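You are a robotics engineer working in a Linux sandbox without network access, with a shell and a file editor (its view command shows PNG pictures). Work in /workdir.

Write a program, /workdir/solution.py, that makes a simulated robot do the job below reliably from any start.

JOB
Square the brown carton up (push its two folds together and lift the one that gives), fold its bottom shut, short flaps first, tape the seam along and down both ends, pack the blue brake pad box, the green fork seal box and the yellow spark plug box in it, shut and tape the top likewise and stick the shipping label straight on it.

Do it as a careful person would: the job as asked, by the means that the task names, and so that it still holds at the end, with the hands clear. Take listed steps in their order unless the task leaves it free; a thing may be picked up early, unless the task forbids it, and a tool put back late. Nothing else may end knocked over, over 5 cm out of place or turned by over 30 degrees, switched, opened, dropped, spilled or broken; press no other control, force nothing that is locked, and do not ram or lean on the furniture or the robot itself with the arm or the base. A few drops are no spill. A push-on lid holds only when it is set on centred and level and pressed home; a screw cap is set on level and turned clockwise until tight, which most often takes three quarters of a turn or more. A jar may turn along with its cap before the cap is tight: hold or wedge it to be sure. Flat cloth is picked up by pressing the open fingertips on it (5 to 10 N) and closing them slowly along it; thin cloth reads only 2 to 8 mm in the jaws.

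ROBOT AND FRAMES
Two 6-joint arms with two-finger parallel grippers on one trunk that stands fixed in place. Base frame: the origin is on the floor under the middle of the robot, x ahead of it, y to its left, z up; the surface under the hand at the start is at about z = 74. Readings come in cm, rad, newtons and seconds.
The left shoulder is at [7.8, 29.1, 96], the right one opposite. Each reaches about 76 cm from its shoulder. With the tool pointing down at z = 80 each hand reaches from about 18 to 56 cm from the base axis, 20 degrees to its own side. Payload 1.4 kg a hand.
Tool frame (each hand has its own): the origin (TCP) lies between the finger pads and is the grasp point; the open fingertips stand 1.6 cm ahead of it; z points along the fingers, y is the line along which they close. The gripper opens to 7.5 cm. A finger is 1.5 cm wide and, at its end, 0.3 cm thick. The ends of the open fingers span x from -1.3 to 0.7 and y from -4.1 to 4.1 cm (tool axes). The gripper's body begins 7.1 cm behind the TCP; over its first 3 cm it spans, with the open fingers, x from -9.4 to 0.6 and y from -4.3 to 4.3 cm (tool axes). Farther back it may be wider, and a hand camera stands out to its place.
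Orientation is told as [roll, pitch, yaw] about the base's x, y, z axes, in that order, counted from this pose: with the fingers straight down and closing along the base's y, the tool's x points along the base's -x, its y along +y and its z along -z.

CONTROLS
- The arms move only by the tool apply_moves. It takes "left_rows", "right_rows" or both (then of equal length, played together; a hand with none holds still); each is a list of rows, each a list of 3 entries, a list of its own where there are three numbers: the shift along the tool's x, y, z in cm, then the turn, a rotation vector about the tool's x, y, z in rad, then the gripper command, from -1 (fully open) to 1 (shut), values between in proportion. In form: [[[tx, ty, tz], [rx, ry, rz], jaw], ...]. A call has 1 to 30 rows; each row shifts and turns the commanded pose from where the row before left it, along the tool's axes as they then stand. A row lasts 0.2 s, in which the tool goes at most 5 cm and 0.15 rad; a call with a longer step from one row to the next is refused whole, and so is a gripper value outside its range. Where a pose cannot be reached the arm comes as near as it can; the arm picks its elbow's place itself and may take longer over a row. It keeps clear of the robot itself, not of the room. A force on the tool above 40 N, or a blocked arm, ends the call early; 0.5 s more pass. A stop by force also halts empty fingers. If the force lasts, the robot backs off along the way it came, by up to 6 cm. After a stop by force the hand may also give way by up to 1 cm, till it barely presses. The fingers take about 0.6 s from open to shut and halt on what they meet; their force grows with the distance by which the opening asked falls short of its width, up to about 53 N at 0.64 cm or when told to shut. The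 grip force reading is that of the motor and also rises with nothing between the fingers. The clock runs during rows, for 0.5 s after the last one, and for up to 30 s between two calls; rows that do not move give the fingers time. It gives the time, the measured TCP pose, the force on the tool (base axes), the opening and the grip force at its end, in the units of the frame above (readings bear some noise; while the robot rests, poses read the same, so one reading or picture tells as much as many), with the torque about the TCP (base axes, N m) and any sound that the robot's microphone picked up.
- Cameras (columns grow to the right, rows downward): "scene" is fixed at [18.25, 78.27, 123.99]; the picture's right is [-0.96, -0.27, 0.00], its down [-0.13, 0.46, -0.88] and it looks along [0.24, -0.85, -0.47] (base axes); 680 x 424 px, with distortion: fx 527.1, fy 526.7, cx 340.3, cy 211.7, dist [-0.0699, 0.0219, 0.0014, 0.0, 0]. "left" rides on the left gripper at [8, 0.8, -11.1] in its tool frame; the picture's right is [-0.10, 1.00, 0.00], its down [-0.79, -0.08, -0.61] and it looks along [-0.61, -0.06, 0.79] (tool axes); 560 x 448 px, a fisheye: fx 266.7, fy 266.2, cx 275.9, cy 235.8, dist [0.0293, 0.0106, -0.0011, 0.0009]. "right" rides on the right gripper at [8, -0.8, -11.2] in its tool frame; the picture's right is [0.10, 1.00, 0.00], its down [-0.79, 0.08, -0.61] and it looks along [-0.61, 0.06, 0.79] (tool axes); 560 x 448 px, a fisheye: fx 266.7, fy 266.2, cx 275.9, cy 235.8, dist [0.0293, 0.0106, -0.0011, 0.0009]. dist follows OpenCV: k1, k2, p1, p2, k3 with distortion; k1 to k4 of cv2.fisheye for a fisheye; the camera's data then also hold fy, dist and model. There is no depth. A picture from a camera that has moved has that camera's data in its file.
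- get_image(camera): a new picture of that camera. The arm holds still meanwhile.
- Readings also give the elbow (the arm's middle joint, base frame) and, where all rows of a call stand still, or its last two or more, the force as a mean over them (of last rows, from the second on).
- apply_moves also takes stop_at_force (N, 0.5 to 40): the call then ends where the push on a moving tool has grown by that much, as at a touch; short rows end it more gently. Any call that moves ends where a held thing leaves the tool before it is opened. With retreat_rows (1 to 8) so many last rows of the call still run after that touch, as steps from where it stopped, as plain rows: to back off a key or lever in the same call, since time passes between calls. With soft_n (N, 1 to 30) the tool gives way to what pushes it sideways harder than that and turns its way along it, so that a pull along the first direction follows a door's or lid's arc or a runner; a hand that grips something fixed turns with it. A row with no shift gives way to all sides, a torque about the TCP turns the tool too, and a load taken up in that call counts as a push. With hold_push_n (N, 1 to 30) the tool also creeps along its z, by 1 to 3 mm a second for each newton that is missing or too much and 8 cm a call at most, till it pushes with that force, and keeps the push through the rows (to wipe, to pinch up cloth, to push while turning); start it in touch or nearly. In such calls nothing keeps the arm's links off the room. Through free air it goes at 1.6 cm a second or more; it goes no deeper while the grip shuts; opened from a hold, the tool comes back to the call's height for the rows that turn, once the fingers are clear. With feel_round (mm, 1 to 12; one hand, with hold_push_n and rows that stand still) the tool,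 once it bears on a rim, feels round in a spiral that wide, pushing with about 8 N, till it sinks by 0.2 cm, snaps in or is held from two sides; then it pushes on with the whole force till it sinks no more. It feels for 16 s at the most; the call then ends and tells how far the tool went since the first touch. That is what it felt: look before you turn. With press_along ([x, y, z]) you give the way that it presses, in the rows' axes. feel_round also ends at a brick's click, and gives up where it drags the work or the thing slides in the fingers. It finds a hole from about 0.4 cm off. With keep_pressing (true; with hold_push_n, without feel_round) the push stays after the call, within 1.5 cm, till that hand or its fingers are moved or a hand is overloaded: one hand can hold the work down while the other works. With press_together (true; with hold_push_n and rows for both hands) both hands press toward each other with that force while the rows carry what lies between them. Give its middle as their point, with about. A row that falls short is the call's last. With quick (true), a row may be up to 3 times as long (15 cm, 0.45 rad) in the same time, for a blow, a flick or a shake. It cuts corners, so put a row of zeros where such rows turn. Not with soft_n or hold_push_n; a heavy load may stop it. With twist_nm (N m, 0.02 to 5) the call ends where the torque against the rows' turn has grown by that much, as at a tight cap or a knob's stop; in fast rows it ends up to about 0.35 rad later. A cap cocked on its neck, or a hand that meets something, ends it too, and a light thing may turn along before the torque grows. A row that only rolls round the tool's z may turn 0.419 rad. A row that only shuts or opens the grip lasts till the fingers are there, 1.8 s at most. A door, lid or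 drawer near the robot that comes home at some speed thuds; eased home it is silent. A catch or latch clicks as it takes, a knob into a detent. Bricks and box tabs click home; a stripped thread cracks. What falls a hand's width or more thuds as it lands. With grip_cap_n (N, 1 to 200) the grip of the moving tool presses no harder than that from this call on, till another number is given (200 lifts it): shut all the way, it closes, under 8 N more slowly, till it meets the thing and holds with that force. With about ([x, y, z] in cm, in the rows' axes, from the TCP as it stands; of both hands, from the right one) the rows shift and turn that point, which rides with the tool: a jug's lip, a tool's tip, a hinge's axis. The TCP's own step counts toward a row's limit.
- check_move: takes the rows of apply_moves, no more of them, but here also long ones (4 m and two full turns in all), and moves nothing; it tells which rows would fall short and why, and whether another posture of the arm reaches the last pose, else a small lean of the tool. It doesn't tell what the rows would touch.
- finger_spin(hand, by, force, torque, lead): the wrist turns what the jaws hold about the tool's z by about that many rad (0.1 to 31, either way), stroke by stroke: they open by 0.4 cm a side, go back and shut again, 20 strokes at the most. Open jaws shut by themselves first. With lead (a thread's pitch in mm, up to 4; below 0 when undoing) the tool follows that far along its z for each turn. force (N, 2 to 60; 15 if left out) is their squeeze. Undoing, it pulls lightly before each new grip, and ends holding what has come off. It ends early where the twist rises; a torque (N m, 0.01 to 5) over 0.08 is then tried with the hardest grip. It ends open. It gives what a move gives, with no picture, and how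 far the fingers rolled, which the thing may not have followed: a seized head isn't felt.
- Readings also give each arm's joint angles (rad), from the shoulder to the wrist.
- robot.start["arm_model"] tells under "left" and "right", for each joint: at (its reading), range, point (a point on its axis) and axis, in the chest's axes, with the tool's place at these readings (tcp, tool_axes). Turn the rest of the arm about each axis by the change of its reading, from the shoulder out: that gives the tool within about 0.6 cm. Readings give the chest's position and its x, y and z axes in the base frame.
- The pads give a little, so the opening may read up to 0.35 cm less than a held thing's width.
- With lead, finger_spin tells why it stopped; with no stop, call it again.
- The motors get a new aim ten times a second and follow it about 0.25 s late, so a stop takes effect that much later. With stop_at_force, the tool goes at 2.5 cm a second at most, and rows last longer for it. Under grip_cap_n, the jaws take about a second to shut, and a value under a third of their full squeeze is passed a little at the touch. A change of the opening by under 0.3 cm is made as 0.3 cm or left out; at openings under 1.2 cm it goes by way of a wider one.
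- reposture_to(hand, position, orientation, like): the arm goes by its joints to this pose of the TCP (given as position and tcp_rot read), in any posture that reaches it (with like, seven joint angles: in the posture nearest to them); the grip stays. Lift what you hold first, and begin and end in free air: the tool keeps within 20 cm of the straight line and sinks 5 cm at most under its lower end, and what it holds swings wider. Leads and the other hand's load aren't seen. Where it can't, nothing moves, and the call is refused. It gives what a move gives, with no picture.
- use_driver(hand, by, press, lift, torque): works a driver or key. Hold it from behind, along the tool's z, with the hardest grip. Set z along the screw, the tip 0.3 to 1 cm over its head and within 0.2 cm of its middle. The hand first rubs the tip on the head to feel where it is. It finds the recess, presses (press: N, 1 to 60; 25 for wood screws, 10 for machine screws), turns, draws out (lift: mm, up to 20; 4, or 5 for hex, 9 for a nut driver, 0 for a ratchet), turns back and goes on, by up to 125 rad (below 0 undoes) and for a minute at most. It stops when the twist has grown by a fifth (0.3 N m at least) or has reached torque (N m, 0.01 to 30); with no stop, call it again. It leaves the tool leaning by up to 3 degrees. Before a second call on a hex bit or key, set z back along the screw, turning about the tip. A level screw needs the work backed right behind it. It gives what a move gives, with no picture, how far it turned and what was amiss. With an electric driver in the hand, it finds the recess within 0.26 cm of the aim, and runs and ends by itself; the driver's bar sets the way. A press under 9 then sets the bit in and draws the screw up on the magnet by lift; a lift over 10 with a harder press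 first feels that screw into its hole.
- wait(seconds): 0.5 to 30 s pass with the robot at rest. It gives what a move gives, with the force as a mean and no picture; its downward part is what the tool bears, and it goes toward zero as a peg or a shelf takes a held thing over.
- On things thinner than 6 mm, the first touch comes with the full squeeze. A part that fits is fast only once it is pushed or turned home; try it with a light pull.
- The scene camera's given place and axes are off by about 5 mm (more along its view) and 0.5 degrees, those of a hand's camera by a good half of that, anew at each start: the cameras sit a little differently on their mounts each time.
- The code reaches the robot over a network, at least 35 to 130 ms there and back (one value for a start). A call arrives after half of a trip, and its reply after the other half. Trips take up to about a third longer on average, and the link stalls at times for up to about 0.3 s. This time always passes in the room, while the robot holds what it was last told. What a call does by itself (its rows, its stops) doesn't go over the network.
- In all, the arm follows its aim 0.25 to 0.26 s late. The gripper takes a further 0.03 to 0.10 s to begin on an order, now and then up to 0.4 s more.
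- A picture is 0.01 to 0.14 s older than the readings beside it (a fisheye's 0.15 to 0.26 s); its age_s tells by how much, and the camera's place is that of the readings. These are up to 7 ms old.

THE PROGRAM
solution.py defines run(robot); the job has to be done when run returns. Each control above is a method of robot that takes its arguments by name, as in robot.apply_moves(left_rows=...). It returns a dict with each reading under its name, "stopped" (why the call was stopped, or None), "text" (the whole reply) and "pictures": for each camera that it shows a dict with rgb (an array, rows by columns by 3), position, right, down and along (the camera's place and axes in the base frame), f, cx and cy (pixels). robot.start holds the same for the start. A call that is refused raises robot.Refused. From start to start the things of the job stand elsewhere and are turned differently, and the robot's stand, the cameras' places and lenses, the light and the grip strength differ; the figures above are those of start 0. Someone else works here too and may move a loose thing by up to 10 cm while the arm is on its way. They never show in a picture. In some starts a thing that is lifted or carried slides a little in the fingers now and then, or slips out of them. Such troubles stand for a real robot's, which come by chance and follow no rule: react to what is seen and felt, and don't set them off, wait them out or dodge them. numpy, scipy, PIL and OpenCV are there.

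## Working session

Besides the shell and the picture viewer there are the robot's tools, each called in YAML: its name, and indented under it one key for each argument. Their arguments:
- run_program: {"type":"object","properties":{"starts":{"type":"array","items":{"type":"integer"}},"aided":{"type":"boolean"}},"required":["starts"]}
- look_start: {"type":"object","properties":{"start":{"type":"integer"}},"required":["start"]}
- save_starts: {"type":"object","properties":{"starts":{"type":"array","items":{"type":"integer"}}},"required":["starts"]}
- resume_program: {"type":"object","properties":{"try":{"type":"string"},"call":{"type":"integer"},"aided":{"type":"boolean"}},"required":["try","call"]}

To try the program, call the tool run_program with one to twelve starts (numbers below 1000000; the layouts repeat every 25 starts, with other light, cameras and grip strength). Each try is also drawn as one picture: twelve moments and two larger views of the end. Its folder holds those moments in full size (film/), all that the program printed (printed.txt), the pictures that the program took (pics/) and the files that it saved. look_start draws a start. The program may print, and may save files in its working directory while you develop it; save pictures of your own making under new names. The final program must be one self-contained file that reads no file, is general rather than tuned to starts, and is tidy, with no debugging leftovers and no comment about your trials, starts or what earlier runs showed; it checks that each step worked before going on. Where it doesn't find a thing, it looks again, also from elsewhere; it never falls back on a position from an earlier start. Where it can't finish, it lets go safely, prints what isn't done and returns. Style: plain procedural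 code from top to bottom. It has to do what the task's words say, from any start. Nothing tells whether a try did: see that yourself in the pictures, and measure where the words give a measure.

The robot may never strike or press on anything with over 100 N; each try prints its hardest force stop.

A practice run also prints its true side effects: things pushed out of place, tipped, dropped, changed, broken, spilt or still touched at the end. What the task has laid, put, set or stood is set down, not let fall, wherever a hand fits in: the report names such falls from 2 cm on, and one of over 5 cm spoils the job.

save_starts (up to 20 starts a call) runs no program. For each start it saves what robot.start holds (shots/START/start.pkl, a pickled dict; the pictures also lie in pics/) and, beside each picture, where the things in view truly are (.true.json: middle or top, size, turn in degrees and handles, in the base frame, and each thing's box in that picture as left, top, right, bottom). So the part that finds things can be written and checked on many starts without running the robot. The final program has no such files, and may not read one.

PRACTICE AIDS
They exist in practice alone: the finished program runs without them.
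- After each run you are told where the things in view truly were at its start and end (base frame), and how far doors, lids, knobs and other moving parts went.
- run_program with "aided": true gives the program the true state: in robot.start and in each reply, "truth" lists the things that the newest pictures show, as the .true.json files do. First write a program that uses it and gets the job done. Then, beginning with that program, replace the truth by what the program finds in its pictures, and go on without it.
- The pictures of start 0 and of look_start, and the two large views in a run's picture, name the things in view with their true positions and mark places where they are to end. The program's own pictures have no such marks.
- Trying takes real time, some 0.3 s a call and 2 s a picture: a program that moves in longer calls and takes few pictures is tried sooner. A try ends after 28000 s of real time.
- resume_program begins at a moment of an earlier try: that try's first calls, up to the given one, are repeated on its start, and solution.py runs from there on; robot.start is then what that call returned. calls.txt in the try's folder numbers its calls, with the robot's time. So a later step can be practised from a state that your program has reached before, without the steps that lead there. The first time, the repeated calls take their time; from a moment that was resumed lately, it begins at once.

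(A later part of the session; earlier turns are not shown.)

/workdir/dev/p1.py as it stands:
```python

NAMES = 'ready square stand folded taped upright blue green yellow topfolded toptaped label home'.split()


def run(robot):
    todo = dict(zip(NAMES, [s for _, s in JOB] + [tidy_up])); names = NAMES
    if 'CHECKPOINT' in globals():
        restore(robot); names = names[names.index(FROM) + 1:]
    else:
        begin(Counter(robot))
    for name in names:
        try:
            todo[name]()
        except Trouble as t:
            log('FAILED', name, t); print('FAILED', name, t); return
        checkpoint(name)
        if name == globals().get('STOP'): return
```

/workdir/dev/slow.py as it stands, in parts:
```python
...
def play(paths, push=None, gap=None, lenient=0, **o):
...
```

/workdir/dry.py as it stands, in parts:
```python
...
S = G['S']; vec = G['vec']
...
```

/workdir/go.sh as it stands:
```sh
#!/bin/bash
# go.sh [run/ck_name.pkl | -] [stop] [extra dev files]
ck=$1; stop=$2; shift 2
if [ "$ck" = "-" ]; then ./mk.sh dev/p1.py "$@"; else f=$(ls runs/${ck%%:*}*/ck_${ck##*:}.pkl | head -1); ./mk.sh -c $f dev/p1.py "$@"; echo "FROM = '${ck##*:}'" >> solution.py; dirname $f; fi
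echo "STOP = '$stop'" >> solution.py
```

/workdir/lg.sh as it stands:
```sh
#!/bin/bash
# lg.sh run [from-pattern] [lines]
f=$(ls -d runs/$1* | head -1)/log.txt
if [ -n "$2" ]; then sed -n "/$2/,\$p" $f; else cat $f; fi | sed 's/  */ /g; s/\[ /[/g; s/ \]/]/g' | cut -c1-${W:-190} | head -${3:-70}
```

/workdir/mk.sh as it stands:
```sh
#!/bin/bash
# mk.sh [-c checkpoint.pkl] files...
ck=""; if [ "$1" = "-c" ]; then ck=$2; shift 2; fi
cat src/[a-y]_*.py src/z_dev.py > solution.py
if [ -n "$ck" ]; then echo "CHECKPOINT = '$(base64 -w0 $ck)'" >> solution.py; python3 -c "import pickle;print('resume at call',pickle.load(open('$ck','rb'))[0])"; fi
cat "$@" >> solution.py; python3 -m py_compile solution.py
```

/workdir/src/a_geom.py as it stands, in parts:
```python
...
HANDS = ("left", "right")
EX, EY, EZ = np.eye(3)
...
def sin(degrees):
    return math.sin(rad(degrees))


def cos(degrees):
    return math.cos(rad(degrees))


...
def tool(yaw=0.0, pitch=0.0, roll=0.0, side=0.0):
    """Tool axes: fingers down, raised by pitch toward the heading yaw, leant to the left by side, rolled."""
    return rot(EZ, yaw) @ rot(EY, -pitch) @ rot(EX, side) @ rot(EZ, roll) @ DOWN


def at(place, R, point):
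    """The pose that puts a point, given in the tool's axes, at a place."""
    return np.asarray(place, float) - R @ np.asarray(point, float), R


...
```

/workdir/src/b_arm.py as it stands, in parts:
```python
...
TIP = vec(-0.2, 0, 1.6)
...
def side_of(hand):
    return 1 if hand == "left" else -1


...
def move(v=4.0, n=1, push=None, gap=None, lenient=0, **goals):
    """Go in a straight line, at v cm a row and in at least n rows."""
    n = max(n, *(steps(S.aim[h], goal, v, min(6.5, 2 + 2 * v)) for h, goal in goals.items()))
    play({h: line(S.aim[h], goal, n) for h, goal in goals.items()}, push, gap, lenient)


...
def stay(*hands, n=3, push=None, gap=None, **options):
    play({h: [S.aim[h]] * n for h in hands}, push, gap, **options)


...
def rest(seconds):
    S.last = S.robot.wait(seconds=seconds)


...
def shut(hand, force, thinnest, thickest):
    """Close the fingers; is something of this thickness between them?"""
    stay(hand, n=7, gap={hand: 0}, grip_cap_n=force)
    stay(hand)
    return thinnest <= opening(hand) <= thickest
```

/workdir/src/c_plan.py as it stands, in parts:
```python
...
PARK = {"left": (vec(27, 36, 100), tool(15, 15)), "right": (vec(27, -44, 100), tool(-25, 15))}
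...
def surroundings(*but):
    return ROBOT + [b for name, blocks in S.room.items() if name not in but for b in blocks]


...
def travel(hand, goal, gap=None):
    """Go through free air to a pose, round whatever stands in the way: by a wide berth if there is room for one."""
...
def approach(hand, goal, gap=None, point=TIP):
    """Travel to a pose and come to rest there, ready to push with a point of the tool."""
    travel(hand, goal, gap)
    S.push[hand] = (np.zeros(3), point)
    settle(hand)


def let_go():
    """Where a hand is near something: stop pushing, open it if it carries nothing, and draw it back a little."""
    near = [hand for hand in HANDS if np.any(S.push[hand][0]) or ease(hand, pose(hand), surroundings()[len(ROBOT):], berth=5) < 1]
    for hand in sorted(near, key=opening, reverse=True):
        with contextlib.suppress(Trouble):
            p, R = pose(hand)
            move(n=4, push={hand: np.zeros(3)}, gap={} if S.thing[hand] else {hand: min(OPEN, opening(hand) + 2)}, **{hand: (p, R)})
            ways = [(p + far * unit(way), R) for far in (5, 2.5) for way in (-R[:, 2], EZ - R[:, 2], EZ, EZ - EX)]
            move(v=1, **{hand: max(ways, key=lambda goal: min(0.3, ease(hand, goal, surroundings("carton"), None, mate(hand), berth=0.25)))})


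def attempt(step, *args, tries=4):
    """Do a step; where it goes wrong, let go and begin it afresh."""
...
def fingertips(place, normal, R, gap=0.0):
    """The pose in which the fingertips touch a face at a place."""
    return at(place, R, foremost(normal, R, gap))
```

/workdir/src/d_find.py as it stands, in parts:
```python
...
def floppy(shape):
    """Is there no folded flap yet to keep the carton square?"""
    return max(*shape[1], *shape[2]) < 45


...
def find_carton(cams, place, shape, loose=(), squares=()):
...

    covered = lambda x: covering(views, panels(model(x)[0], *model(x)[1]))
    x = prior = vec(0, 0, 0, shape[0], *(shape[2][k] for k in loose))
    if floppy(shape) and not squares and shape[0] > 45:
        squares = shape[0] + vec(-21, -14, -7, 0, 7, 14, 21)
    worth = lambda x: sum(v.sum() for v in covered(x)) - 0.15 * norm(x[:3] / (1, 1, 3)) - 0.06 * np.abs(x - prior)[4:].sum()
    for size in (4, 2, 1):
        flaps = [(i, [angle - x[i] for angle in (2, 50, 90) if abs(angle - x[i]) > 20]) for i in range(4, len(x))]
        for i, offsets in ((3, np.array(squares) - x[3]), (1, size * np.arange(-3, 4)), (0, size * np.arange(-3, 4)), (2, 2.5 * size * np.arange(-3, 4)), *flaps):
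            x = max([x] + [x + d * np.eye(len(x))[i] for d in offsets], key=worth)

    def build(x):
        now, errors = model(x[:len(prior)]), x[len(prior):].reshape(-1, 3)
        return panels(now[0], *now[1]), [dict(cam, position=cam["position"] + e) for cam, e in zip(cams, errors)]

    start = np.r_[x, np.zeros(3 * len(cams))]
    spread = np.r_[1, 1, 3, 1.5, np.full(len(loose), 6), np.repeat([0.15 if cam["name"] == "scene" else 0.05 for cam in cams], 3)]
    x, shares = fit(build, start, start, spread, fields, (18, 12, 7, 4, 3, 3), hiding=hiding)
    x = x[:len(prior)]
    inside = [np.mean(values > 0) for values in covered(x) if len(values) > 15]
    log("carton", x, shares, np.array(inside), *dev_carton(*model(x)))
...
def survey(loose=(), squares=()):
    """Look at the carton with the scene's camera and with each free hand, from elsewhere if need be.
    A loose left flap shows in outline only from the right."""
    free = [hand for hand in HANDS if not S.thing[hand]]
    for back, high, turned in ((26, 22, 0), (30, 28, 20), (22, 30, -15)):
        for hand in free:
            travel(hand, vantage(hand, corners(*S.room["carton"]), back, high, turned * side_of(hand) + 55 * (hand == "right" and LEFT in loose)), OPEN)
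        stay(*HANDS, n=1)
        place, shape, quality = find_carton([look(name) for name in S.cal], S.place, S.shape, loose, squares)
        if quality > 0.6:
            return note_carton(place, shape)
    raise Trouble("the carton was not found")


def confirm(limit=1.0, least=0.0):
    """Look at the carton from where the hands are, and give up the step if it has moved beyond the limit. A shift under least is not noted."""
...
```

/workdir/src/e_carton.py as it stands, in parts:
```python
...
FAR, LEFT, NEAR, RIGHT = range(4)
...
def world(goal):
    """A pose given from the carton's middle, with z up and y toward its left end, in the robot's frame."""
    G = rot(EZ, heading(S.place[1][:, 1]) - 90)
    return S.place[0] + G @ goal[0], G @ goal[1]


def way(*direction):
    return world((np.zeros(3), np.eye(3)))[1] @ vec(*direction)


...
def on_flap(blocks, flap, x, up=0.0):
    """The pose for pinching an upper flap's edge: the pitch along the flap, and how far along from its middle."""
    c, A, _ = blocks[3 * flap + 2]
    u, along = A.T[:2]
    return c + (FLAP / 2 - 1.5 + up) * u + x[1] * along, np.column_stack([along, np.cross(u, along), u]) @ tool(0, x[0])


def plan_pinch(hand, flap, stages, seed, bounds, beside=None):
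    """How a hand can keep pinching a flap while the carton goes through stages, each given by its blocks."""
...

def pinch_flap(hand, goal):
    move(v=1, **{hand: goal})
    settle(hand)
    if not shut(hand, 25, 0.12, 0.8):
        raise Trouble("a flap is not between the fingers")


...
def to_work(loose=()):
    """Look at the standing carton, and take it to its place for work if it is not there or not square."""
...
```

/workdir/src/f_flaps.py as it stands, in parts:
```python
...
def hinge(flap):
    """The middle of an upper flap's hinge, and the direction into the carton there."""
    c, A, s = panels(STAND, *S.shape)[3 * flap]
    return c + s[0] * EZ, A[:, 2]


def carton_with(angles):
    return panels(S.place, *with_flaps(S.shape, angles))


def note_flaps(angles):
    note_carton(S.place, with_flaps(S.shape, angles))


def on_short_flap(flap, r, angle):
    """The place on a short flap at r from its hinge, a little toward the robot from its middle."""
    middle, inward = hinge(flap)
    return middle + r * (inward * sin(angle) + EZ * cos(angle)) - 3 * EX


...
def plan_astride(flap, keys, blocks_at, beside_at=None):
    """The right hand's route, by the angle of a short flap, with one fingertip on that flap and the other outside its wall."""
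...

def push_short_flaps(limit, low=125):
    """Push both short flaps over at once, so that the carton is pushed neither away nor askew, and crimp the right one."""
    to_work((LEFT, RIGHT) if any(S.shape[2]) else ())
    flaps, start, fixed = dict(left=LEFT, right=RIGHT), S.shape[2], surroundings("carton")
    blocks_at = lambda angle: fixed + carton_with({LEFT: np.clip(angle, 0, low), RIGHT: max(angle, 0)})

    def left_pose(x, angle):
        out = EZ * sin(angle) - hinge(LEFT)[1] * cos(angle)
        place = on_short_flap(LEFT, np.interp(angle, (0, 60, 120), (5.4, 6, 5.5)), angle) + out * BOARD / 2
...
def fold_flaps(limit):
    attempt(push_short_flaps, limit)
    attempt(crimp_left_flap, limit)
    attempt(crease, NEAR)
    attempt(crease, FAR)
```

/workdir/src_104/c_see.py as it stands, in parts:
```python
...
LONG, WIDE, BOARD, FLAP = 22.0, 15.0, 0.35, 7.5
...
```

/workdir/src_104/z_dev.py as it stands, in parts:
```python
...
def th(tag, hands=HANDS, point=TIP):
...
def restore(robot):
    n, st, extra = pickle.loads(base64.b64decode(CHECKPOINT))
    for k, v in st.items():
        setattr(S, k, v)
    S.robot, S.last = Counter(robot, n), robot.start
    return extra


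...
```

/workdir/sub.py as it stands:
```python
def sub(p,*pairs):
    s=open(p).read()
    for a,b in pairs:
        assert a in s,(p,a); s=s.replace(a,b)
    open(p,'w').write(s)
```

resume_program:
  try: "109_start312"
  call: 232
  aided: true

```text
start 312: the program ran to its end; ended at 447 s after 16 calls; force stops 0; side effects: pc carton right bottom is still touched; picture: runs/114_start312/film.png
truly, at the start (base frame, cm): brown carton middle [48.0, -7.0, 74.2], turned -90.0 degrees; blue brake pad box middle [42.0, 28.5, 75.8], turned 0.0 degrees; brown carton inside top [43.5, -7.0, 81.8], turned -90.0 degrees; green fork seal box middle [41.7, 13.6, 75.7], turned -1.0 degrees; yellow spark plug box middle [42.4, 21.0, 75.7], turned 1.0 degrees; shipping label middle [55.1, 20.9, 81.5], turned -91.0 degrees; orange spares tray middle [42.0, 21.0, 74.7], turned -90.0 degrees; brown carton left bottom flap middle [39.5, -3.5, 74.8], turned to 0.0 degrees (shut 90.0, open 0.0); brown carton front bottom flap middle [39.1, -7.0, 74.2], turned to 0.0 degrees (shut 90.0, open 0.0); brown carton back bottom flap middle [39.1, -22.0, 75.1], turned to 0.0 degrees (shut 90.0, open 0.0); label feeder middle [57.7, 20.8, 77.7], turned -91.0 degrees; brown carton left wall middle [48.0, -3.5, 74.8], turned to 2.0 degrees (shut 90.0, open 0.0); brown carton right bottom flap middle [39.5, -25.5, 74.4], turned to -0.0 degrees (shut 90.0, open 0.0); brown carton back wall middle [48.0, -22.0, 75.1], turned to 178.0 degrees (shut 90.0, open 0.0); brown carton right wall middle [48.0, -25.5, 74.4], turned to 2.0 degrees (shut 90.0, open 0.0); brown carton left top flap middle [56.5, -3.5, 74.8], turned to 0.0 degrees (shut 90.0, open 0.0)
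truly, at the end (base frame, cm): brown carton middle [35.4, -27.2, 86.6], turned -34.0 degrees; blue brake pad box middle [42.0, 28.5, 75.8], turned 0.0 degrees; green fork seal box middle [41.7, 13.6, 75.7], turned -1.0 degrees; yellow spark plug box middle [42.4, 21.0, 75.7], turned 1.0 degrees; shipping label middle [55.1, 20.9, 81.5], turned -91.0 degrees; brown carton right bottom flap middle [51.3, -29.8, 95.1], turned to 2.7 degrees (shut 90.0, open 0.0); brown carton left bottom flap middle [33.0, -17.4, 95.1], turned to 1.4 degrees (shut 90.0, open 0.0); brown carton back bottom flap middle [49.0, -20.0, 95.5], turned to -0.8 degrees (shut 90.0, open 0.0); brown carton right wall middle [51.4, -29.9, 86.6], turned to 61.1 degrees (shut 90.0, open 0.0); brown carton left wall middle [33.0, -17.3, 86.6], turned to 61.1 degrees (shut 90.0, open 0.0); brown carton front bottom flap middle [35.4, -27.3, 95.5], turned to -0.6 degrees (shut 90.0, open 0.0); brown carton back wall middle [49.0, -20.0, 86.6], turned to 118.9 degrees (shut 90.0, open 0.0); brown carton right top flap middle [51.4, -29.9, 78.2], turned to -0.0 degrees (shut 90.0, open 0.0); brown carton left top flap middle [33.0, -17.3, 78.2], turned to 0.0 degrees (shut 90.0, open 0.0); brown carton back top flap middle [48.9, -20.1, 77.8], turned to 0.6 degrees (shut 90.0, open 0.0); brown carton front top flap middle [35.4, -27.2, 77.8], turned to 0.2 degrees (shut 90.0, open 0.0)
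truly, parts that move: brown carton left bottom flap turns from 90 (shut) to 0 (open) degrees: 0 at the start, 0 to 14.1 on the way, 1.4 at the end; brown carton front bottom flap turns from 90 (shut) to 0 (open) degrees: 0 at the start, -0.6 to 0.3 on the way, -0.6 at the end; brown carton back bottom flap turns from 90 (shut) to 0 (open) degrees: 0 at the start, -1.6 to 0 on the way, -0.8 at the end; brown carton left wall turns from 90 (shut) to 0 (open) degrees: 2 at the start, 2 to 85.3 on the way, 61.1 at the end; brown carton right bottom flap turns from 90 (shut) to 0 (open) degrees: -0 at the start, -0 to 12.4 on the way, 2.7 at the end; brown carton back wall turns from 90 (shut) to 0 (open) degrees: 178 at the start, 94.7 to 178 on the way, 118.9 at the end; brown carton right wall turns from 90 (shut) to 0 (open) degrees: 2 at the start, 2 to 85.3 on the way, 61.1 at the end; brown carton left top flap turns from 90 (shut) to 0 (open) degrees: 0 at the start, 0 to 0 on the way, 0 at the end
```

```bash
cd /workdir && ./lg.sh 114 | sed 's/e\[[^]]*\]//g; s/ [gd][0-9./]*//g'
```

```text
wait #184 [40.0, -26.4, 86.6] -55.0 90 lb=14 rb=12 bt=1 lw=85 L[38. -15.7 96.7]  F[-4 5 1] R[49.6 -33.3 96.9]  F[7 -4 0]
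near0 #185 [40.0, -26.4, 86.6] -55.0 90 lb=14 rb=12 bt=1 lw=85 L[37.5 -16. 96.7]  F[-4 6 0] R[49.6 -33.3 96.9]  F[5 -5 2]
near1 #186 [40.0, -26.4, 86.6] -54.0 90 lb=14 rb=12 bt=1 lw=84 L[36.9 -16.4 96.7]  F[-4 7 0] R[49.6 -33.3 96.9]  F[6 -4 2]
near2 #187 [39.8, -26.6, 86.6] -53.0 90 lb=14 rb=12 bt=1 lw=83 L[36.2 -17. 96.7]  F[-4 7 0] R[49.6 -33.3 96.9]  F[6 -5 2]
near3 #188 [37.7, -28.6, 86.6] -37.0 90 bb=-1 lb=8 rb=11 lw=71 L[35.5 -17.6 96.4]  F[-3 5 0] R[49.5 -33. 97.]  F[5 -3 2]
near4 #189 [37.6, -28.6, 86.6] -36.0 90 bb=-1 lb=8 rb=11 lw=70 L[34.9 -18. 96.5]  F[-3 6 0] R[49.5 -33. 96.9]  F[4 -2 0]
far0 #190 [37.4, -28.7, 86.6] -36.0 90 bb=-1 lb=8 rb=10 lw=69 L[35.3 -17.8 96.5]  F[-3 4 0] R[49.5 -33. 96.9]  F[5 -3 1]
far1 #191 [37.4, -28.7, 86.6] -36.0 90 bb=-1 lb=8 rb=10 lw=69 L[36.1 -17.3 96.6]  F[-3 5 0] R[49.4 -33. 96.9]  F[5 -2 2]
far2 #192 [37.2, -28.6, 86.6] -35.0 90 bb=-2 lb=7 rb=10 lw=67 L[36.9 -16.8 96.6]  F[-3 4 1] R[49.4 -33. 96.9]  F[4 -3 2]
far3 #193 [37.1, -28.6, 86.6] -35.0 90 bb=-2 lb=6 rb=10 lw=66 L[37.6 -16.4 96.6]  F[-2 4 0] R[49.3 -32.9 97.]  F[5 -2 1]
far4 #194 [36.2, -28.0, 86.6] -34.0 90 bb=-2 lb=5 rb=6 lw=61 L[38.3 -15.9 96.6]  F[-3 3 0] R[49. -32.8 96.9]  F[4 -2 2]
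far5 #195 [36.0, -27.9, 86.6] -34.0 90 bb=-2 lb=4 rb=6 lw=60 L[38.8 -15.4 96.6]  F[-3 3 0] R[48.8 -32.7 96.9]  F[4 -2 2]
far6 #196 [35.9, -27.8, 86.6] -34.0 90 bb=-2 lb=3 rb=6 lw=60 L[39.4 -15. 96.6]  F[-3 4 0] R[48.7 -32.7 96.9]  F[3 -2 1]
far7 #197 [35.6, -27.4, 86.6] -34.0 90 bb=-1 lb=2 rb=3 lw=60 L[40.1 -14.6 96.6]  F[-3 3 0] R[48.6 -32.6 96.9]  F[3 -2 0]
far8 #198 [35.5, -27.3, 86.6] -34.0 90 bb=-1 lb=1 rb=3 lw=60 L[40.8 -14.1 96.7]  F[-3 3 0] R[48.5 -32.5 96.9]  F[4 -3 1]
far9 #199 [35.4, -27.2, 86.6] -34.0 90 bb=-1 lb=1 rb=3 lw=61 L[41.3 -13.8 96.9]  F[-2 2 0] R[48.4 -32.3 97.]  F[3 -1 1]
```

```bash
cd /workdir && cat > dev/fric.py <<'E'

def run(robot):
    restore(robot)
    to_work()
    fixed = surroundings("carton")
    blocks_at = lambda angle: fixed + carton_with({RIGHT: max(angle, 0)})
    right = plan_astride(RIGHT, (40, -15), blocks_at, lambda a: None)
    approach("right", right(-15), 1.5, TIP + 2 * EY)
    def left(angle, pitch, roll, gap, r, lat=0.0):
        out = EZ * sin(angle) - hinge(LEFT)[1] * cos(angle)
        place = on_short_flap(LEFT, r, angle) + out * BOARD / 2 + lat * EX
        R = tool(-85, pitch, roll)
        if gap < 0: return world(at(place, R, TIP + EY * gap / 2 * np.sign(R[2, 1])))
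        return world(fingertips(place, out, R, gap))
    for tag, pitch, roll, gap, r in (('pad60', 60, 90, -3.5, 5.8), ('pad45', 45, 90, -3.5, 5.8), ('open', 80, 0, 4, 5.8), ('shut45', 45, 0, 0, 5.8), ('shut', 77, 61, 0, 5.8)):
        survey()
        right = plan_astride(RIGHT, (40, -15), blocks_at, lambda a: None)
        approach("right", right(-15), 1.5, TIP + 2 * EY)
        L = lambda a, lat=0.0: left(a, pitch, roll, gap, r, lat)
        approach("left", L(-15), abs(gap))
        F = {h: 2.5 * way(*hinge(f)[1]) for h, f in (('left', LEFT), ('right', RIGHT))}
        move(n=6, left=L(0), right=right(0), push=F); move(n=4, left=L(5), right=right(5)); th(tag, ['left'])
        for lat in (0.7, 1.4, 2.1, 1.0, 0):
            move(n=3, left=L(5, lat)); th(' %.1f' % lat, ['left'])
        move(n=4, left=L(-20), right=right(-15), push={h: np.zeros(3) for h in HANDS})
E
./mk.sh -c runs/109_start312/ck_stand.pkl dev/fric.py
```

```text
resume at call 183
```

resume_program:
  try: "109_start312"
  call: 183
  aided: true

```text
start 312: the program crashed; ended at 614 s after 131 calls; force stops 0; side effects: none; picture: runs/115_start312/film.png
truly, at the start (base frame, cm): brown carton middle [48.0, -7.0, 74.2], turned -90.0 degrees; blue brake pad box middle [42.0, 28.5, 75.8], turned 0.0 degrees; brown carton inside top [43.5, -7.0, 81.8], turned -90.0 degrees; green fork seal box middle [41.7, 13.6, 75.7], turned -1.0 degrees; yellow spark plug box middle [42.4, 21.0, 75.7], turned 1.0 degrees; shipping label middle [55.1, 20.9, 81.5], turned -91.0 degrees; orange spares tray middle [42.0, 21.0, 74.7], turned -90.0 degrees; brown carton left bottom flap middle [39.5, -3.5, 74.8], turned to 0.0 degrees (shut 90.0, open 0.0); brown carton front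 bottom flap middle [39.1, -7.0, 74.2], turned to 0.0 degrees (shut 90.0, open 0.0); brown carton back bottom flap middle [39.1, -22.0, 75.1], turned to 0.0 degrees (shut 90.0, open 0.0); label feeder middle [57.7, 20.8, 77.7], turned -91.0 degrees; brown carton left wall middle [48.0, -3.5, 74.8], turned to 2.0 degrees (shut 90.0, open 0.0); brown carton right bottom flap middle [39.5, -25.5, 74.4], turned to -0.0 degrees (shut 90.0, open 0.0); brown carton back wall middle [48.0, -22.0, 75.1], turned to 178.0 degrees (shut 90.0, open 0.0); brown carton right wall middle [48.0, -25.5, 74.4], turned to 2.0 degrees (shut 90.0, open 0.0); brown carton left top flap middle [56.5, -3.5, 74.8], turned to 0.0 degrees (shut 90.0, open 0.0)
truly, at the end (base frame, cm): brown carton middle [38.1, -31.5, 86.6], turned -26.0 degrees; blue brake pad box middle [42.0, 28.5, 75.8], turned 0.0 degrees; green fork seal box middle [41.7, 13.6, 75.7], turned -1.0 degrees; yellow spark plug box middle [42.4, 21.0, 75.7], turned 1.0 degrees; shipping label middle [55.1, 20.9, 81.5], turned -91.0 degrees; brown carton left bottom flap middle [33.4, -20.9, 95.1], turned to 1.4 degrees (shut 90.0, open 0.0); brown carton right bottom flap middle [53.2, -30.9, 95.1], turned to 1.4 degrees (shut 90.0, open 0.0); brown carton left wall middle [33.3, -20.8, 86.6], turned to 73.2 degrees (shut 90.0, open 0.0); brown carton right wall middle [53.3, -30.9, 86.6], turned to 73.2 degrees (shut 90.0, open 0.0); brown carton front bottom flap middle [38.1, -31.5, 95.5], turned to -0.4 degrees (shut 90.0, open 0.0); brown carton back bottom flap middle [48.5, -20.2, 95.5], turned to -0.1 degrees (shut 90.0, open 0.0); brown carton back wall middle [48.5, -20.3, 86.6], turned to 106.8 degrees (shut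 90.0, open 0.0); brown carton left top flap middle [33.3, -20.8, 78.2], turned to 0.0 degrees (shut 90.0, open 0.0); brown carton right top flap middle [53.3, -30.9, 78.2], turned to -0.0 degrees (shut 90.0, open 0.0); brown carton front top flap middle [38.1, -31.5, 77.8], turned to 0.1 degrees (shut 90.0, open 0.0); brown carton back top flap middle [48.5, -20.3, 77.8], turned to 1.0 degrees (shut 90.0, open 0.0)
truly, parts that move: brown carton left bottom flap turns from 90 (shut) to 0 (open) degrees: 0 at the start, 0 to 9.6 on the way, 1.4 at the end; brown carton front bottom flap turns from 90 (shut) to 0 (open) degrees: 0 at the start, -0.4 to 0.1 on the way, -0.4 at the end; brown carton back bottom flap turns from 90 (shut) to 0 (open) degrees: 0 at the start, -0.1 to 0 on the way, -0.1 at the end; brown carton left wall turns from 90 (shut) to 0 (open) degrees: 2 at the start, 2 to 90.1 on the way, 73.2 at the end; brown carton right bottom flap turns from 90 (shut) to 0 (open) degrees: -0 at the start, -0 to 8 on the way, 1.4 at the end; brown carton back wall turns from 90 (shut) to 0 (open) degrees: 178 at the start, 89.9 to 178 on the way, 106.8 at the end; brown carton right wall turns from 90 (shut) to 0 (open) degrees: 2 at the start, 2 to 90.1 on the way, 73.2 at the end; brown carton left top flap turns from 90 (shut) to 0 (open) degrees: 0 at the start, 0 to 0 on the way, 0 at the end
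Traceback (most recent call last):
  File "solution.py", line 2427, in run
    move(n=6, left=L(0), right=right(0), push=F); move(n=4, left=L(5), right=right(5)); th(tag, ['left'])
    ~~~~^^^^^^^^^^^^^^^^^^^^^^^^^^^^^^^^^^^^^^^^
  File "solution.py", line 408, in move
    play({h: line(S.aim[h], goal, n) for h, goal in goals.items()}, push, gap, lenient)
    ~~~~^^^^^^^^^^^^^^^^^^^^^^^^^^^^^^^^^^^^^^^^^^^^^^^^^^^^^^^^^^^^^^^^^^^^^^^^^^^^^^^
  File "solution.py", line 400, in play
    raise Trouble("a move was " + stop)
<run_path>.Trouble: a move was out of reach
```

```bash
cd /workdir && ./lg.sh 115 "pad60" | grep "#\|!!\|TROU" | sed 's/ d[0-9./]*//g'
```

```text
pad60 #245 [40.3, -26.8, 86.6] -54.0 90 lb=10 rb=7 bt=1 lw=88 L[38.1 -16.6 98.8] e[0.1 -0.1 0.2] F[-4 6 1] g3.6
 0.7 #246 [40.3, -26.8, 86.6] -54.0 90 lb=9 rb=7 bt=1 lw=88 L[38.7 -16.1 98.7] e[0.2 0. 0.1] F[-4 4 -1] g3.6
 1.4 #247 [40.3, -26.7, 86.6] -54.0 90 lb=9 rb=7 bt=1 lw=87 L[39.3 -15.6 98.8] e[0.2 0.1 0.2] F[-5 4 0] g3.6
 2.1 #248 [40.1, -26.5, 86.6] -54.0 90 lb=8 rb=7 bt=1 lw=83 L[39.9 -15.2 98.7] e[0.2 0.1 0.1] F[-3 4 0] g3.6
 1.0 #249 [39.8, -26.4, 86.6] -52.0 90 lb=8 rb=8 bt=1 lw=78 L[39.1 -16. 98.8] e[0.3 -0.1 0.2] F[0 3 0] g3.6
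 0.0 #250 [38.9, -27.1, 86.6] -47.0 90 lb=7 rb=7 bt=1 lw=73 L[38.3 -16.7 98.8] e[0.3 -0.1 0.2] F[1 1 0] g3.6
pad45 #268 [38.8, -28.9, 86.9] -38.0 90 lb=8 rb=6 bt=1 lw=71 L[36.3 -19.3 98.7] e[-0.1 -0.2 0.4] F[-3 6 -1] g3.7
 0.7 #269 [38.6, -29.1, 86.8] -36.0 90 lb=8 rb=6 bt=1 lw=70 L[36.7 -19. 98.6] e[-0.2 -0.4 0.3] F[-1 0 1] g3.7
 1.4 #270 [38.6, -29.1, 86.9] -36.0 90 lb=8 rb=6 bt=1 lw=70 L[37.3 -18.6 98.6] e[-0.1 -0.5 0.3] F[1 -1 1] g3.7
 2.1 #271 [38.4, -29.0, 86.8] -36.0 90 lb=8 rb=6 bt=1 lw=69 L[37.9 -18.2 98.7] e[0. -0.6 0.3] F[2 -2 1] g3.7
 1.0 #272 [37.8, -29.3, 86.8] -33.0 90 lb=6 rb=5 bt=1 lw=66 L[36.9 -19. 98.7] e[-0.2 -0.6 0.4] F[-1 4 -1] g3.7
 0.0 #273 [37.6, -29.8, 86.6] -29.0 90 lb=6 rb=5 bt=1 lw=65 L[36.3 -19.6 98.9] e[-0.1 -0.5 0.6] F[-3 6 -2] g3.7
open #289 [38.2, -31.0, 86.6] -27.0 90 lb=8 rb=7 bt=1 lw=69 L[32.5 -21.2 96.9] e[-0.5 -0.5 0.1] F[-3 5 0] g4.1
 0.7 #290 [38.2, -30.9, 86.7] -27.0 90 lb=8 rb=7 bt=1 lw=69 L[32.7 -21. 97.] e[-0.7 -1. 0.2] F[-1 -4 -1] g4.1
 1.4 #291 [38.4, -30.6, 86.7] -29.0 90 lb=8 rb=7 bt=1 lw=71 L[33. -20.4 97.] e[-0.7 -0.9 0.1] F[-2 -4 0] g4.1
 2.1 #292 [38.6, -30.3, 86.7] -31.0 90 lb=8 rb=8 bt=1 lw=73 L[33.4 -19.8 97.] e[-0.6 -1. 0.1] F[-2 -3 0] g4.1
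 1.0 #293 [38.3, -30.8, 86.7] -28.0 90 lb=8 rb=8 bt=1 lw=73 L[32.9 -20.6 97.] e[-0.6 -0.8 0.1] F[-2 6 0] g4.1
 0.0 #294 [38.3, -31.4, 86.7] -25.0 90 lb=8 rb=8 bt=1 lw=73 L[32.4 -21.4 96.9] e[-0.6 -0.7 0.1] F[-3 5 0] g4.1
 !! 312 ['1.8/1', '2.4/3'] left hand out of reach, approached as far as the arm can: row 3 (row 3: the arm would meet the other arm; short by 0.5 cm and 0.0 rad)
```

```bash
cd /workdir && python3 - <<'E'
from sub import sub
sub('src/f_flaps.py', ('''def push_short_flaps(limit, low=125):''', '''def start_left_flap(limit=50):
    """Pinch the left flap and bend it in part of the way. Leaning so, it keeps the carton from buckling when its ends are pushed."""
    to_work((LEFT,) if any(S.shape[2]) else ())
    if S.shape[2][LEFT] > 20 or not floppy(S.shape):
        return
    travel("left", PARK["left"])
    x = plan_pinch("right", LEFT, [carton_with({LEFT: angle}) for angle in (0, limit, limit * 0.6)], -10, (-3, 3))
    pose_at = lambda angle, up=0.0: on_flap(carton_with({LEFT: angle}), LEFT, x, up)
    approach("right", pose_at(0, 4), 3.5, -4.4 * EZ * -1)
    confirm()
    pinch_flap("right", pose_at(0), 200); th('pinch', ['right'])
    play(dict(right=[pose_at(t) for t in np.linspace(0, limit, 20)]), dict(right=np.tile(-3 * EZ, (20, 1))), lenient=2); th('bent', ['right'])
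    rest(5)
    play(dict(right=[pose_at(t) for t in np.linspace(limit, limit * 0.6, 8)]), dict(right=np.zeros(3)), lenient=1); th('back', ['right'])
    stay("right", gap=dict(right=3.0))
    move(v=1, right=pose_at(limit * 0.6, 4)); th('free', ['right'])
    note_flaps({LEFT: limit * 0.55})


def push_short_flaps(limit, low=125):'''.replace("-4.4 * EZ * -1", "6 * EZ")),
('''    attempt(push_short_flaps, limit)
''', '''    attempt(start_left_flap)
    attempt(push_short_flaps, limit)
'''))
sub('src/e_carton.py', ('''def pinch_flap(hand, goal):''', '''def pinch_flap(hand, goal, force=25):'''), ("shut(hand, 25, 0.12, 0.8)", "shut(hand, force, 0.12, 0.8)"))
sub('src/d_find.py', ('''    free = [hand for hand in HANDS if not S.thing[hand]]
''', '''    free = empty_hands()
'''),
('''        for i, offsets in ((3, np.array(squares) - x[3]), (1, size * np.arange(-3, 4)), (0, size * np.arange(-3, 4)), (2, 2.5 * size * np.arange(-3, 4)), *flaps):
            x = max([x] + [x + d * np.eye(len(x))[i] for d in offsets], key=worth)
''', '''        for i, offsets in ((3, np.array(squares) - x[3]), (1, size * np.arange(-3, 4)), (0, size * np.arange(-3, 4)), (2, 2.5 * size * np.arange(-3, 4)), *flaps):
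            x = max([x] + [x + d * np.eye(len(x))[i] for d in offsets], key=worth)
        for a, b in itertools.product((-1, 1), repeat=2) if floppy(shape) else ():
            x = max([x] + [np.r_[x[:2], x[2] + a * d, np.clip(x[3] + b * d, 2, 135), x[4:]] for d in (1.5 * size, 3 * size)], key=worth)
'''))
sub('src/c_plan.py', ('''def let_go():''', '''def empty_hands():
    """The hands that carry nothing, the one that reaches farther across first."""
    return sorted((hand for hand in HANDS if not S.thing[hand]), key=lambda hand: side_of(hand) * (S.aim[hand][0][1] + 15))


def let_go():'''),
('''            let_go()
            if not left:
                raise
''', '''            let_go()
            if not left:
                raise
            for hand in empty_hands() if left < tries - 1 else ():
                with contextlib.suppress(Trouble):
                    travel(hand, PARK[hand])
'''))
E
cat dry.py | head -60; cat drysome.sh
```

```text
"""dry.py [start]: run solution.py on an ideal kinematic stand-in, to catch typos and reach errors"""
import re, time, sys, pickle, json, runpy, os, base64, numpy as np, traceback
from scipy.spatial.transform import Rotation
DIR = os.environ.get('DRY', '/tmp/dry'); os.makedirs(DIR, exist_ok=True)
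G = {}
exec(compile(open('/workdir/solution.py').read(), '/workdir/solution.py', 'exec'), G)
class Robot:
    class Refused(Exception): pass
    def __init__(s, k):
        s.start = pickle.load(open(f'/workdir/shots/{k % 25}/start.pkl', 'rb'))
        T = {}
        for c in ('scene', 'left', 'right'):
            for t in json.load(open(f'/workdir/shots/{k % 25}/pics/000_{c}.true.json'))['things']: T[t['name']] = t
        s.start['truth'] = list(T.values())
        s.r = {k: v for k, v in s.start.items() if k != 'pictures'}
        s.P = {h: G['reading'](h, s.r) for h in ('left', 'right')}
        s.P0 = dict(s.P)
        if 'CHECKPOINT' in G:
            s.P = dict(pickle.loads(base64.b64decode(G['CHECKPOINT']))[1]['cmd'])
            for h in s.P: s.put(h); s.start.update(s.r)
        s.n = 0
    def put(s, h):
        p, R = s.P[h]
        s.r[h + '_position'], s.r[h + '_tcp_rot'] = p, Rotation.from_matrix(R @ G['DOWN']).as_euler('xyz')
    def apply_moves(s, left_rows=None, right_rows=None, **k):
        s.n += 1
        for h, rows in (('left', left_rows), ('right', right_rows)):
            if rows is None: continue
            assert 1 <= len(rows) <= 30
            p, R = s.P[h]
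            for t, w, j in rows:
                assert np.linalg.norm(t) <= 5 and np.linalg.norm(w) <= 0.15 and -1 <= j <= 1, (t, w, j)
                p, R = p + R @ np.array(t), R @ Rotation.from_rotvec(w).as_matrix()
            s.P[h] = p, R; s.put(h)
            if not (j > 0.999 and S.thing.get(h)): s.r[h + '_finger_gap'] = (1 - j) * 3.75
        s.r['time'] += 0.5 + 0.2 * len(left_rows or right_rows)
        s.r['text'] = ''
        return dict(s.r)
    def reposture_to(s, hand, position, orientation, like):
        s.P[hand] = np.array(position), Rotation.from_euler('xyz', orientation).as_matrix() @ G['DOWN']; s.put(hand); return dict(s.r)
    def wait(s, seconds): return dict(s.r)
    def get_image(s, camera):
        return dict(pictures={camera: s.start['pictures'][camera]})
S = G['S']; vec = G['vec']
def fake_calibrate():
    for h in ('left', 'right'): G['learn_eye'](G['develop'](h, S.last['pictures'][h]))
    G['swing'](**G['PARK']); T = G['truth'](); c = T.get('brown carton') or T['left top flap']
    return np.array([*c['centre'][:2], 0.0]) - (0 if 'size' in c else np.array([8.5, 3.5, 0]))
G['calibrate'] = fake_calibrate
def named(n): return [t for k, t in G['truth']().items() if k.startswith(n)][0]
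def f_box(cams, n, *a, **k): return S.spot[n] if n in S.spot else vec(*named(n)['centre'][:2], named(n)['yaw'] % 180)
def f_tray(*a): y = named('yellow'); return vec(*y['centre'][:2], 74.7), G['rot'](G['EZ'], y['yaw'] + 89), vec(12, 8, 0.7)
def f_gun(cams, z): return S.spot['gun'] if 'gun' in S.spot else vec(S.place[0][0] + 17, S.place[0][1] + 7.5 - 44, -8)
G.update(find_box=f_box, find_tray=f_tray, find_gun=f_gun, find_label=lambda *a: vec(*named('shipping')['centre'][:2], named('shipping')['yaw'] + 90),
         find_carton=lambda cams, place, shape, *a: (place, shape, 1.0), refine=lambda cams, f, b, x, *a, **k: (x, 1.0), keep=lambda *a: 0, hued=lambda *a: 0,
         look=lambda n: None, th=lambda *a: 0, shut=lambda h, f, a, b: G['stay'](h, gap={h: 0}) or S.last.update({h + '_finger_gap': (a + b) / 2}) or S.robot.r.r.update({h + '_finger_gap': (a + b) / 2}) or True)
if os.path.exists('/workdir/dry_more.py'): exec(open('/workdir/dry_more.py').read())
_pose = G['pose']
G['pose'] = lambda h: G['S'].aim.get(h) or _pose(h)
os.chdir(DIR)
#!/bin/bash
# drysome.sh k... : dry-run some layouts on two cores
printf '%s\n' "$@" | xargs -P2 -I{} sh -c 'DRY=/tmp/dry{} OMP_NUM_THREADS=1 python3 dry.py {} | cut -c1-${W:-300}; cp /tmp/dry{}/log.txt /tmp/dry_{}.txt'
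```

```bash
cd /workdir && ./go.sh 109_start312:stand folded
```

```text
resume at call 183
runs/109_start312
```

resume_program:
  try: "109_start312"
  call: 183
  aided: true

```text
start 312: the program ran to its end; ended at 467 s after 68 calls; force stops 0; side effects: none; picture: runs/116_start312/film.png
truly, at the start (base frame, cm): brown carton middle [48.0, -7.0, 74.2], turned -90.0 degrees; blue brake pad box middle [42.0, 28.5, 75.8], turned 0.0 degrees; brown carton inside top [43.5, -7.0, 81.8], turned -90.0 degrees; green fork seal box middle [41.7, 13.6, 75.7], turned -1.0 degrees; yellow spark plug box middle [42.4, 21.0, 75.7], turned 1.0 degrees; shipping label middle [55.1, 20.9, 81.5], turned -91.0 degrees; orange spares tray middle [42.0, 21.0, 74.7], turned -90.0 degrees; brown carton left bottom flap middle [39.5, -3.5, 74.8], turned to 0.0 degrees (shut 90.0, open 0.0); brown carton front bottom flap middle [39.1, -7.0, 74.2], turned to 0.0 degrees (shut 90.0, open 0.0); brown carton back bottom flap middle [39.1, -22.0, 75.1], turned to 0.0 degrees (shut 90.0, open 0.0); label feeder middle [57.7, 20.8, 77.7], turned -91.0 degrees; brown carton left wall middle [48.0, -3.5, 74.8], turned to 2.0 degrees (shut 90.0, open 0.0); brown carton right bottom flap middle [39.5, -25.5, 74.4], turned to -0.0 degrees (shut 90.0, open 0.0); brown carton back wall middle [48.0, -22.0, 75.1], turned to 178.0 degrees (shut 90.0, open 0.0); brown carton right wall middle [48.0, -25.5, 74.4], turned to 2.0 degrees (shut 90.0, open 0.0); brown carton left top flap middle [56.5, -3.5, 74.8], turned to 0.0 degrees (shut 90.0, open 0.0)
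truly, at the end (base frame, cm): brown carton middle [40.0, -26.9, 86.6], turned -55.0 degrees; blue brake pad box middle [42.0, 28.5, 75.8], turned 0.0 degrees; green fork seal box middle [41.7, 13.6, 75.7], turned -1.0 degrees; yellow spark plug box middle [42.4, 21.0, 75.7], turned 1.0 degrees; shipping label middle [55.1, 20.9, 81.5], turned -91.0 degrees; brown carton front bottom flap middle [40.0, -26.9, 95.5], turned to 0.0 degrees (shut 90.0, open 0.0); brown carton left bottom flap middle [39.9, -13.4, 95.1], turned to 0.0 degrees (shut 90.0, open 0.0); brown carton left wall middle [39.9, -13.4, 86.6], turned to 89.7 degrees (shut 90.0, open 0.0); brown carton back bottom flap middle [52.7, -18.2, 95.5], turned to 0.0 degrees (shut 90.0, open 0.0); brown carton right bottom flap middle [52.7, -31.7, 95.1], turned to 0.7 degrees (shut 90.0, open 0.0); brown carton back wall middle [52.7, -18.2, 86.6], turned to 90.3 degrees (shut 90.0, open 0.0); brown carton front top flap middle [40.0, -26.9, 77.8], turned to 0.1 degrees (shut 90.0, open 0.0); brown carton left top flap middle [39.9, -13.4, 78.2], turned to 0.0 degrees (shut 90.0, open 0.0); brown carton right wall middle [52.8, -31.7, 86.6], turned to 89.7 degrees (shut 90.0, open 0.0); orange spares tray middle [42.0, 21.0, 74.7], turned -90.0 degrees; brown carton back top flap middle [52.6, -18.2, 77.8], turned to 1.5 degrees (shut 90.0, open 0.0)
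truly, parts that move: brown carton left bottom flap turns from 90 (shut) to 0 (open) degrees: 0 at the start, 0 to 0 on the way, 0 at the end; brown carton front bottom flap turns from 90 (shut) to 0 (open) degrees: 0 at the start, -0.1 to 0.3 on the way, 0 at the end; brown carton back bottom flap turns from 90 (shut) to 0 (open) degrees: 0 at the start, 0 to 0 on the way, 0 at the end; brown carton left wall turns from 90 (shut) to 0 (open) degrees: 2 at the start, 2 to 89.7 on the way, 89.7 at the end; brown carton right bottom flap turns from 90 (shut) to 0 (open) degrees: -0 at the start, -0 to 0.7 on the way, 0.7 at the end; brown carton back wall turns from 90 (shut) to 0 (open) degrees: 178 at the start, 90.3 to 178 on the way, 90.3 at the end; brown carton right wall turns from 90 (shut) to 0 (open) degrees: 2 at the start, 2 to 89.7 on the way, 89.7 at the end; brown carton left top flap turns from 90 (shut) to 0 (open) degrees: 0 at the start, 0 to 0 on the way, 0 at the end
FAILED folded there is no room to pinch a flap
```

```bash
cd /workdir && W=210 ./lg.sh 116 "free" 32 | sed 's/ d[0-9./]*//g'
```

```text
free #211 [40.0, -26.9, 86.6] -55.0 90 rb=1 bt=2 lw=90 L[36.8 -23. 101.2] e[0.3 -0.2 0.4] F[-3 6 -2] g3.0 R[56. -29.7 100.2] e[0.2 0. 0.2] F[-6 0 -3] g3.0
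carton [-0.22 0.31 0.09 89.91] [0.82 0.7 0.95] [0.99 0.97 0.99] err [-0.57 -0.14 0.] spread 0.06 sq 89.7
decide pinch a flap [-28.9 5.09] -9.63
TROUBLE there is no room to pinch a flap
== start_left_flap
carton [-0.07 -0. 0.29 90.6] [0.88 0.61 0.97] [0.99 0.98 0.98] err [-0.64 -0.14 0.] spread 0.04 sq 89.7
decide pinch a flap [-28.35 4.65] -9.8
TROUBLE there is no room to pinch a flap
== start_left_flap
carton [0.1 -0. -0.02 90.93] [0.91 0.6 0.97] [0.98 0.98 0.99] err [-0.54 -0.15 0.] spread 0.03 sq 89.7
decide pinch a flap [-27.54 4.28] -9.92
TROUBLE there is no room to pinch a flap
== start_left_flap
carton [-0.04 -0.01 -0.09 90.47] [0.89 0.58 0.99] [0.99 0.98 0.99] err [-0.58 -0.16 0.] spread 0.03 sq 89.7
decide pinch a flap [-28.22 4.68] -9.78
TROUBLE there is no room to pinch a flap
FAILED folded there is no room to pinch a flap
```

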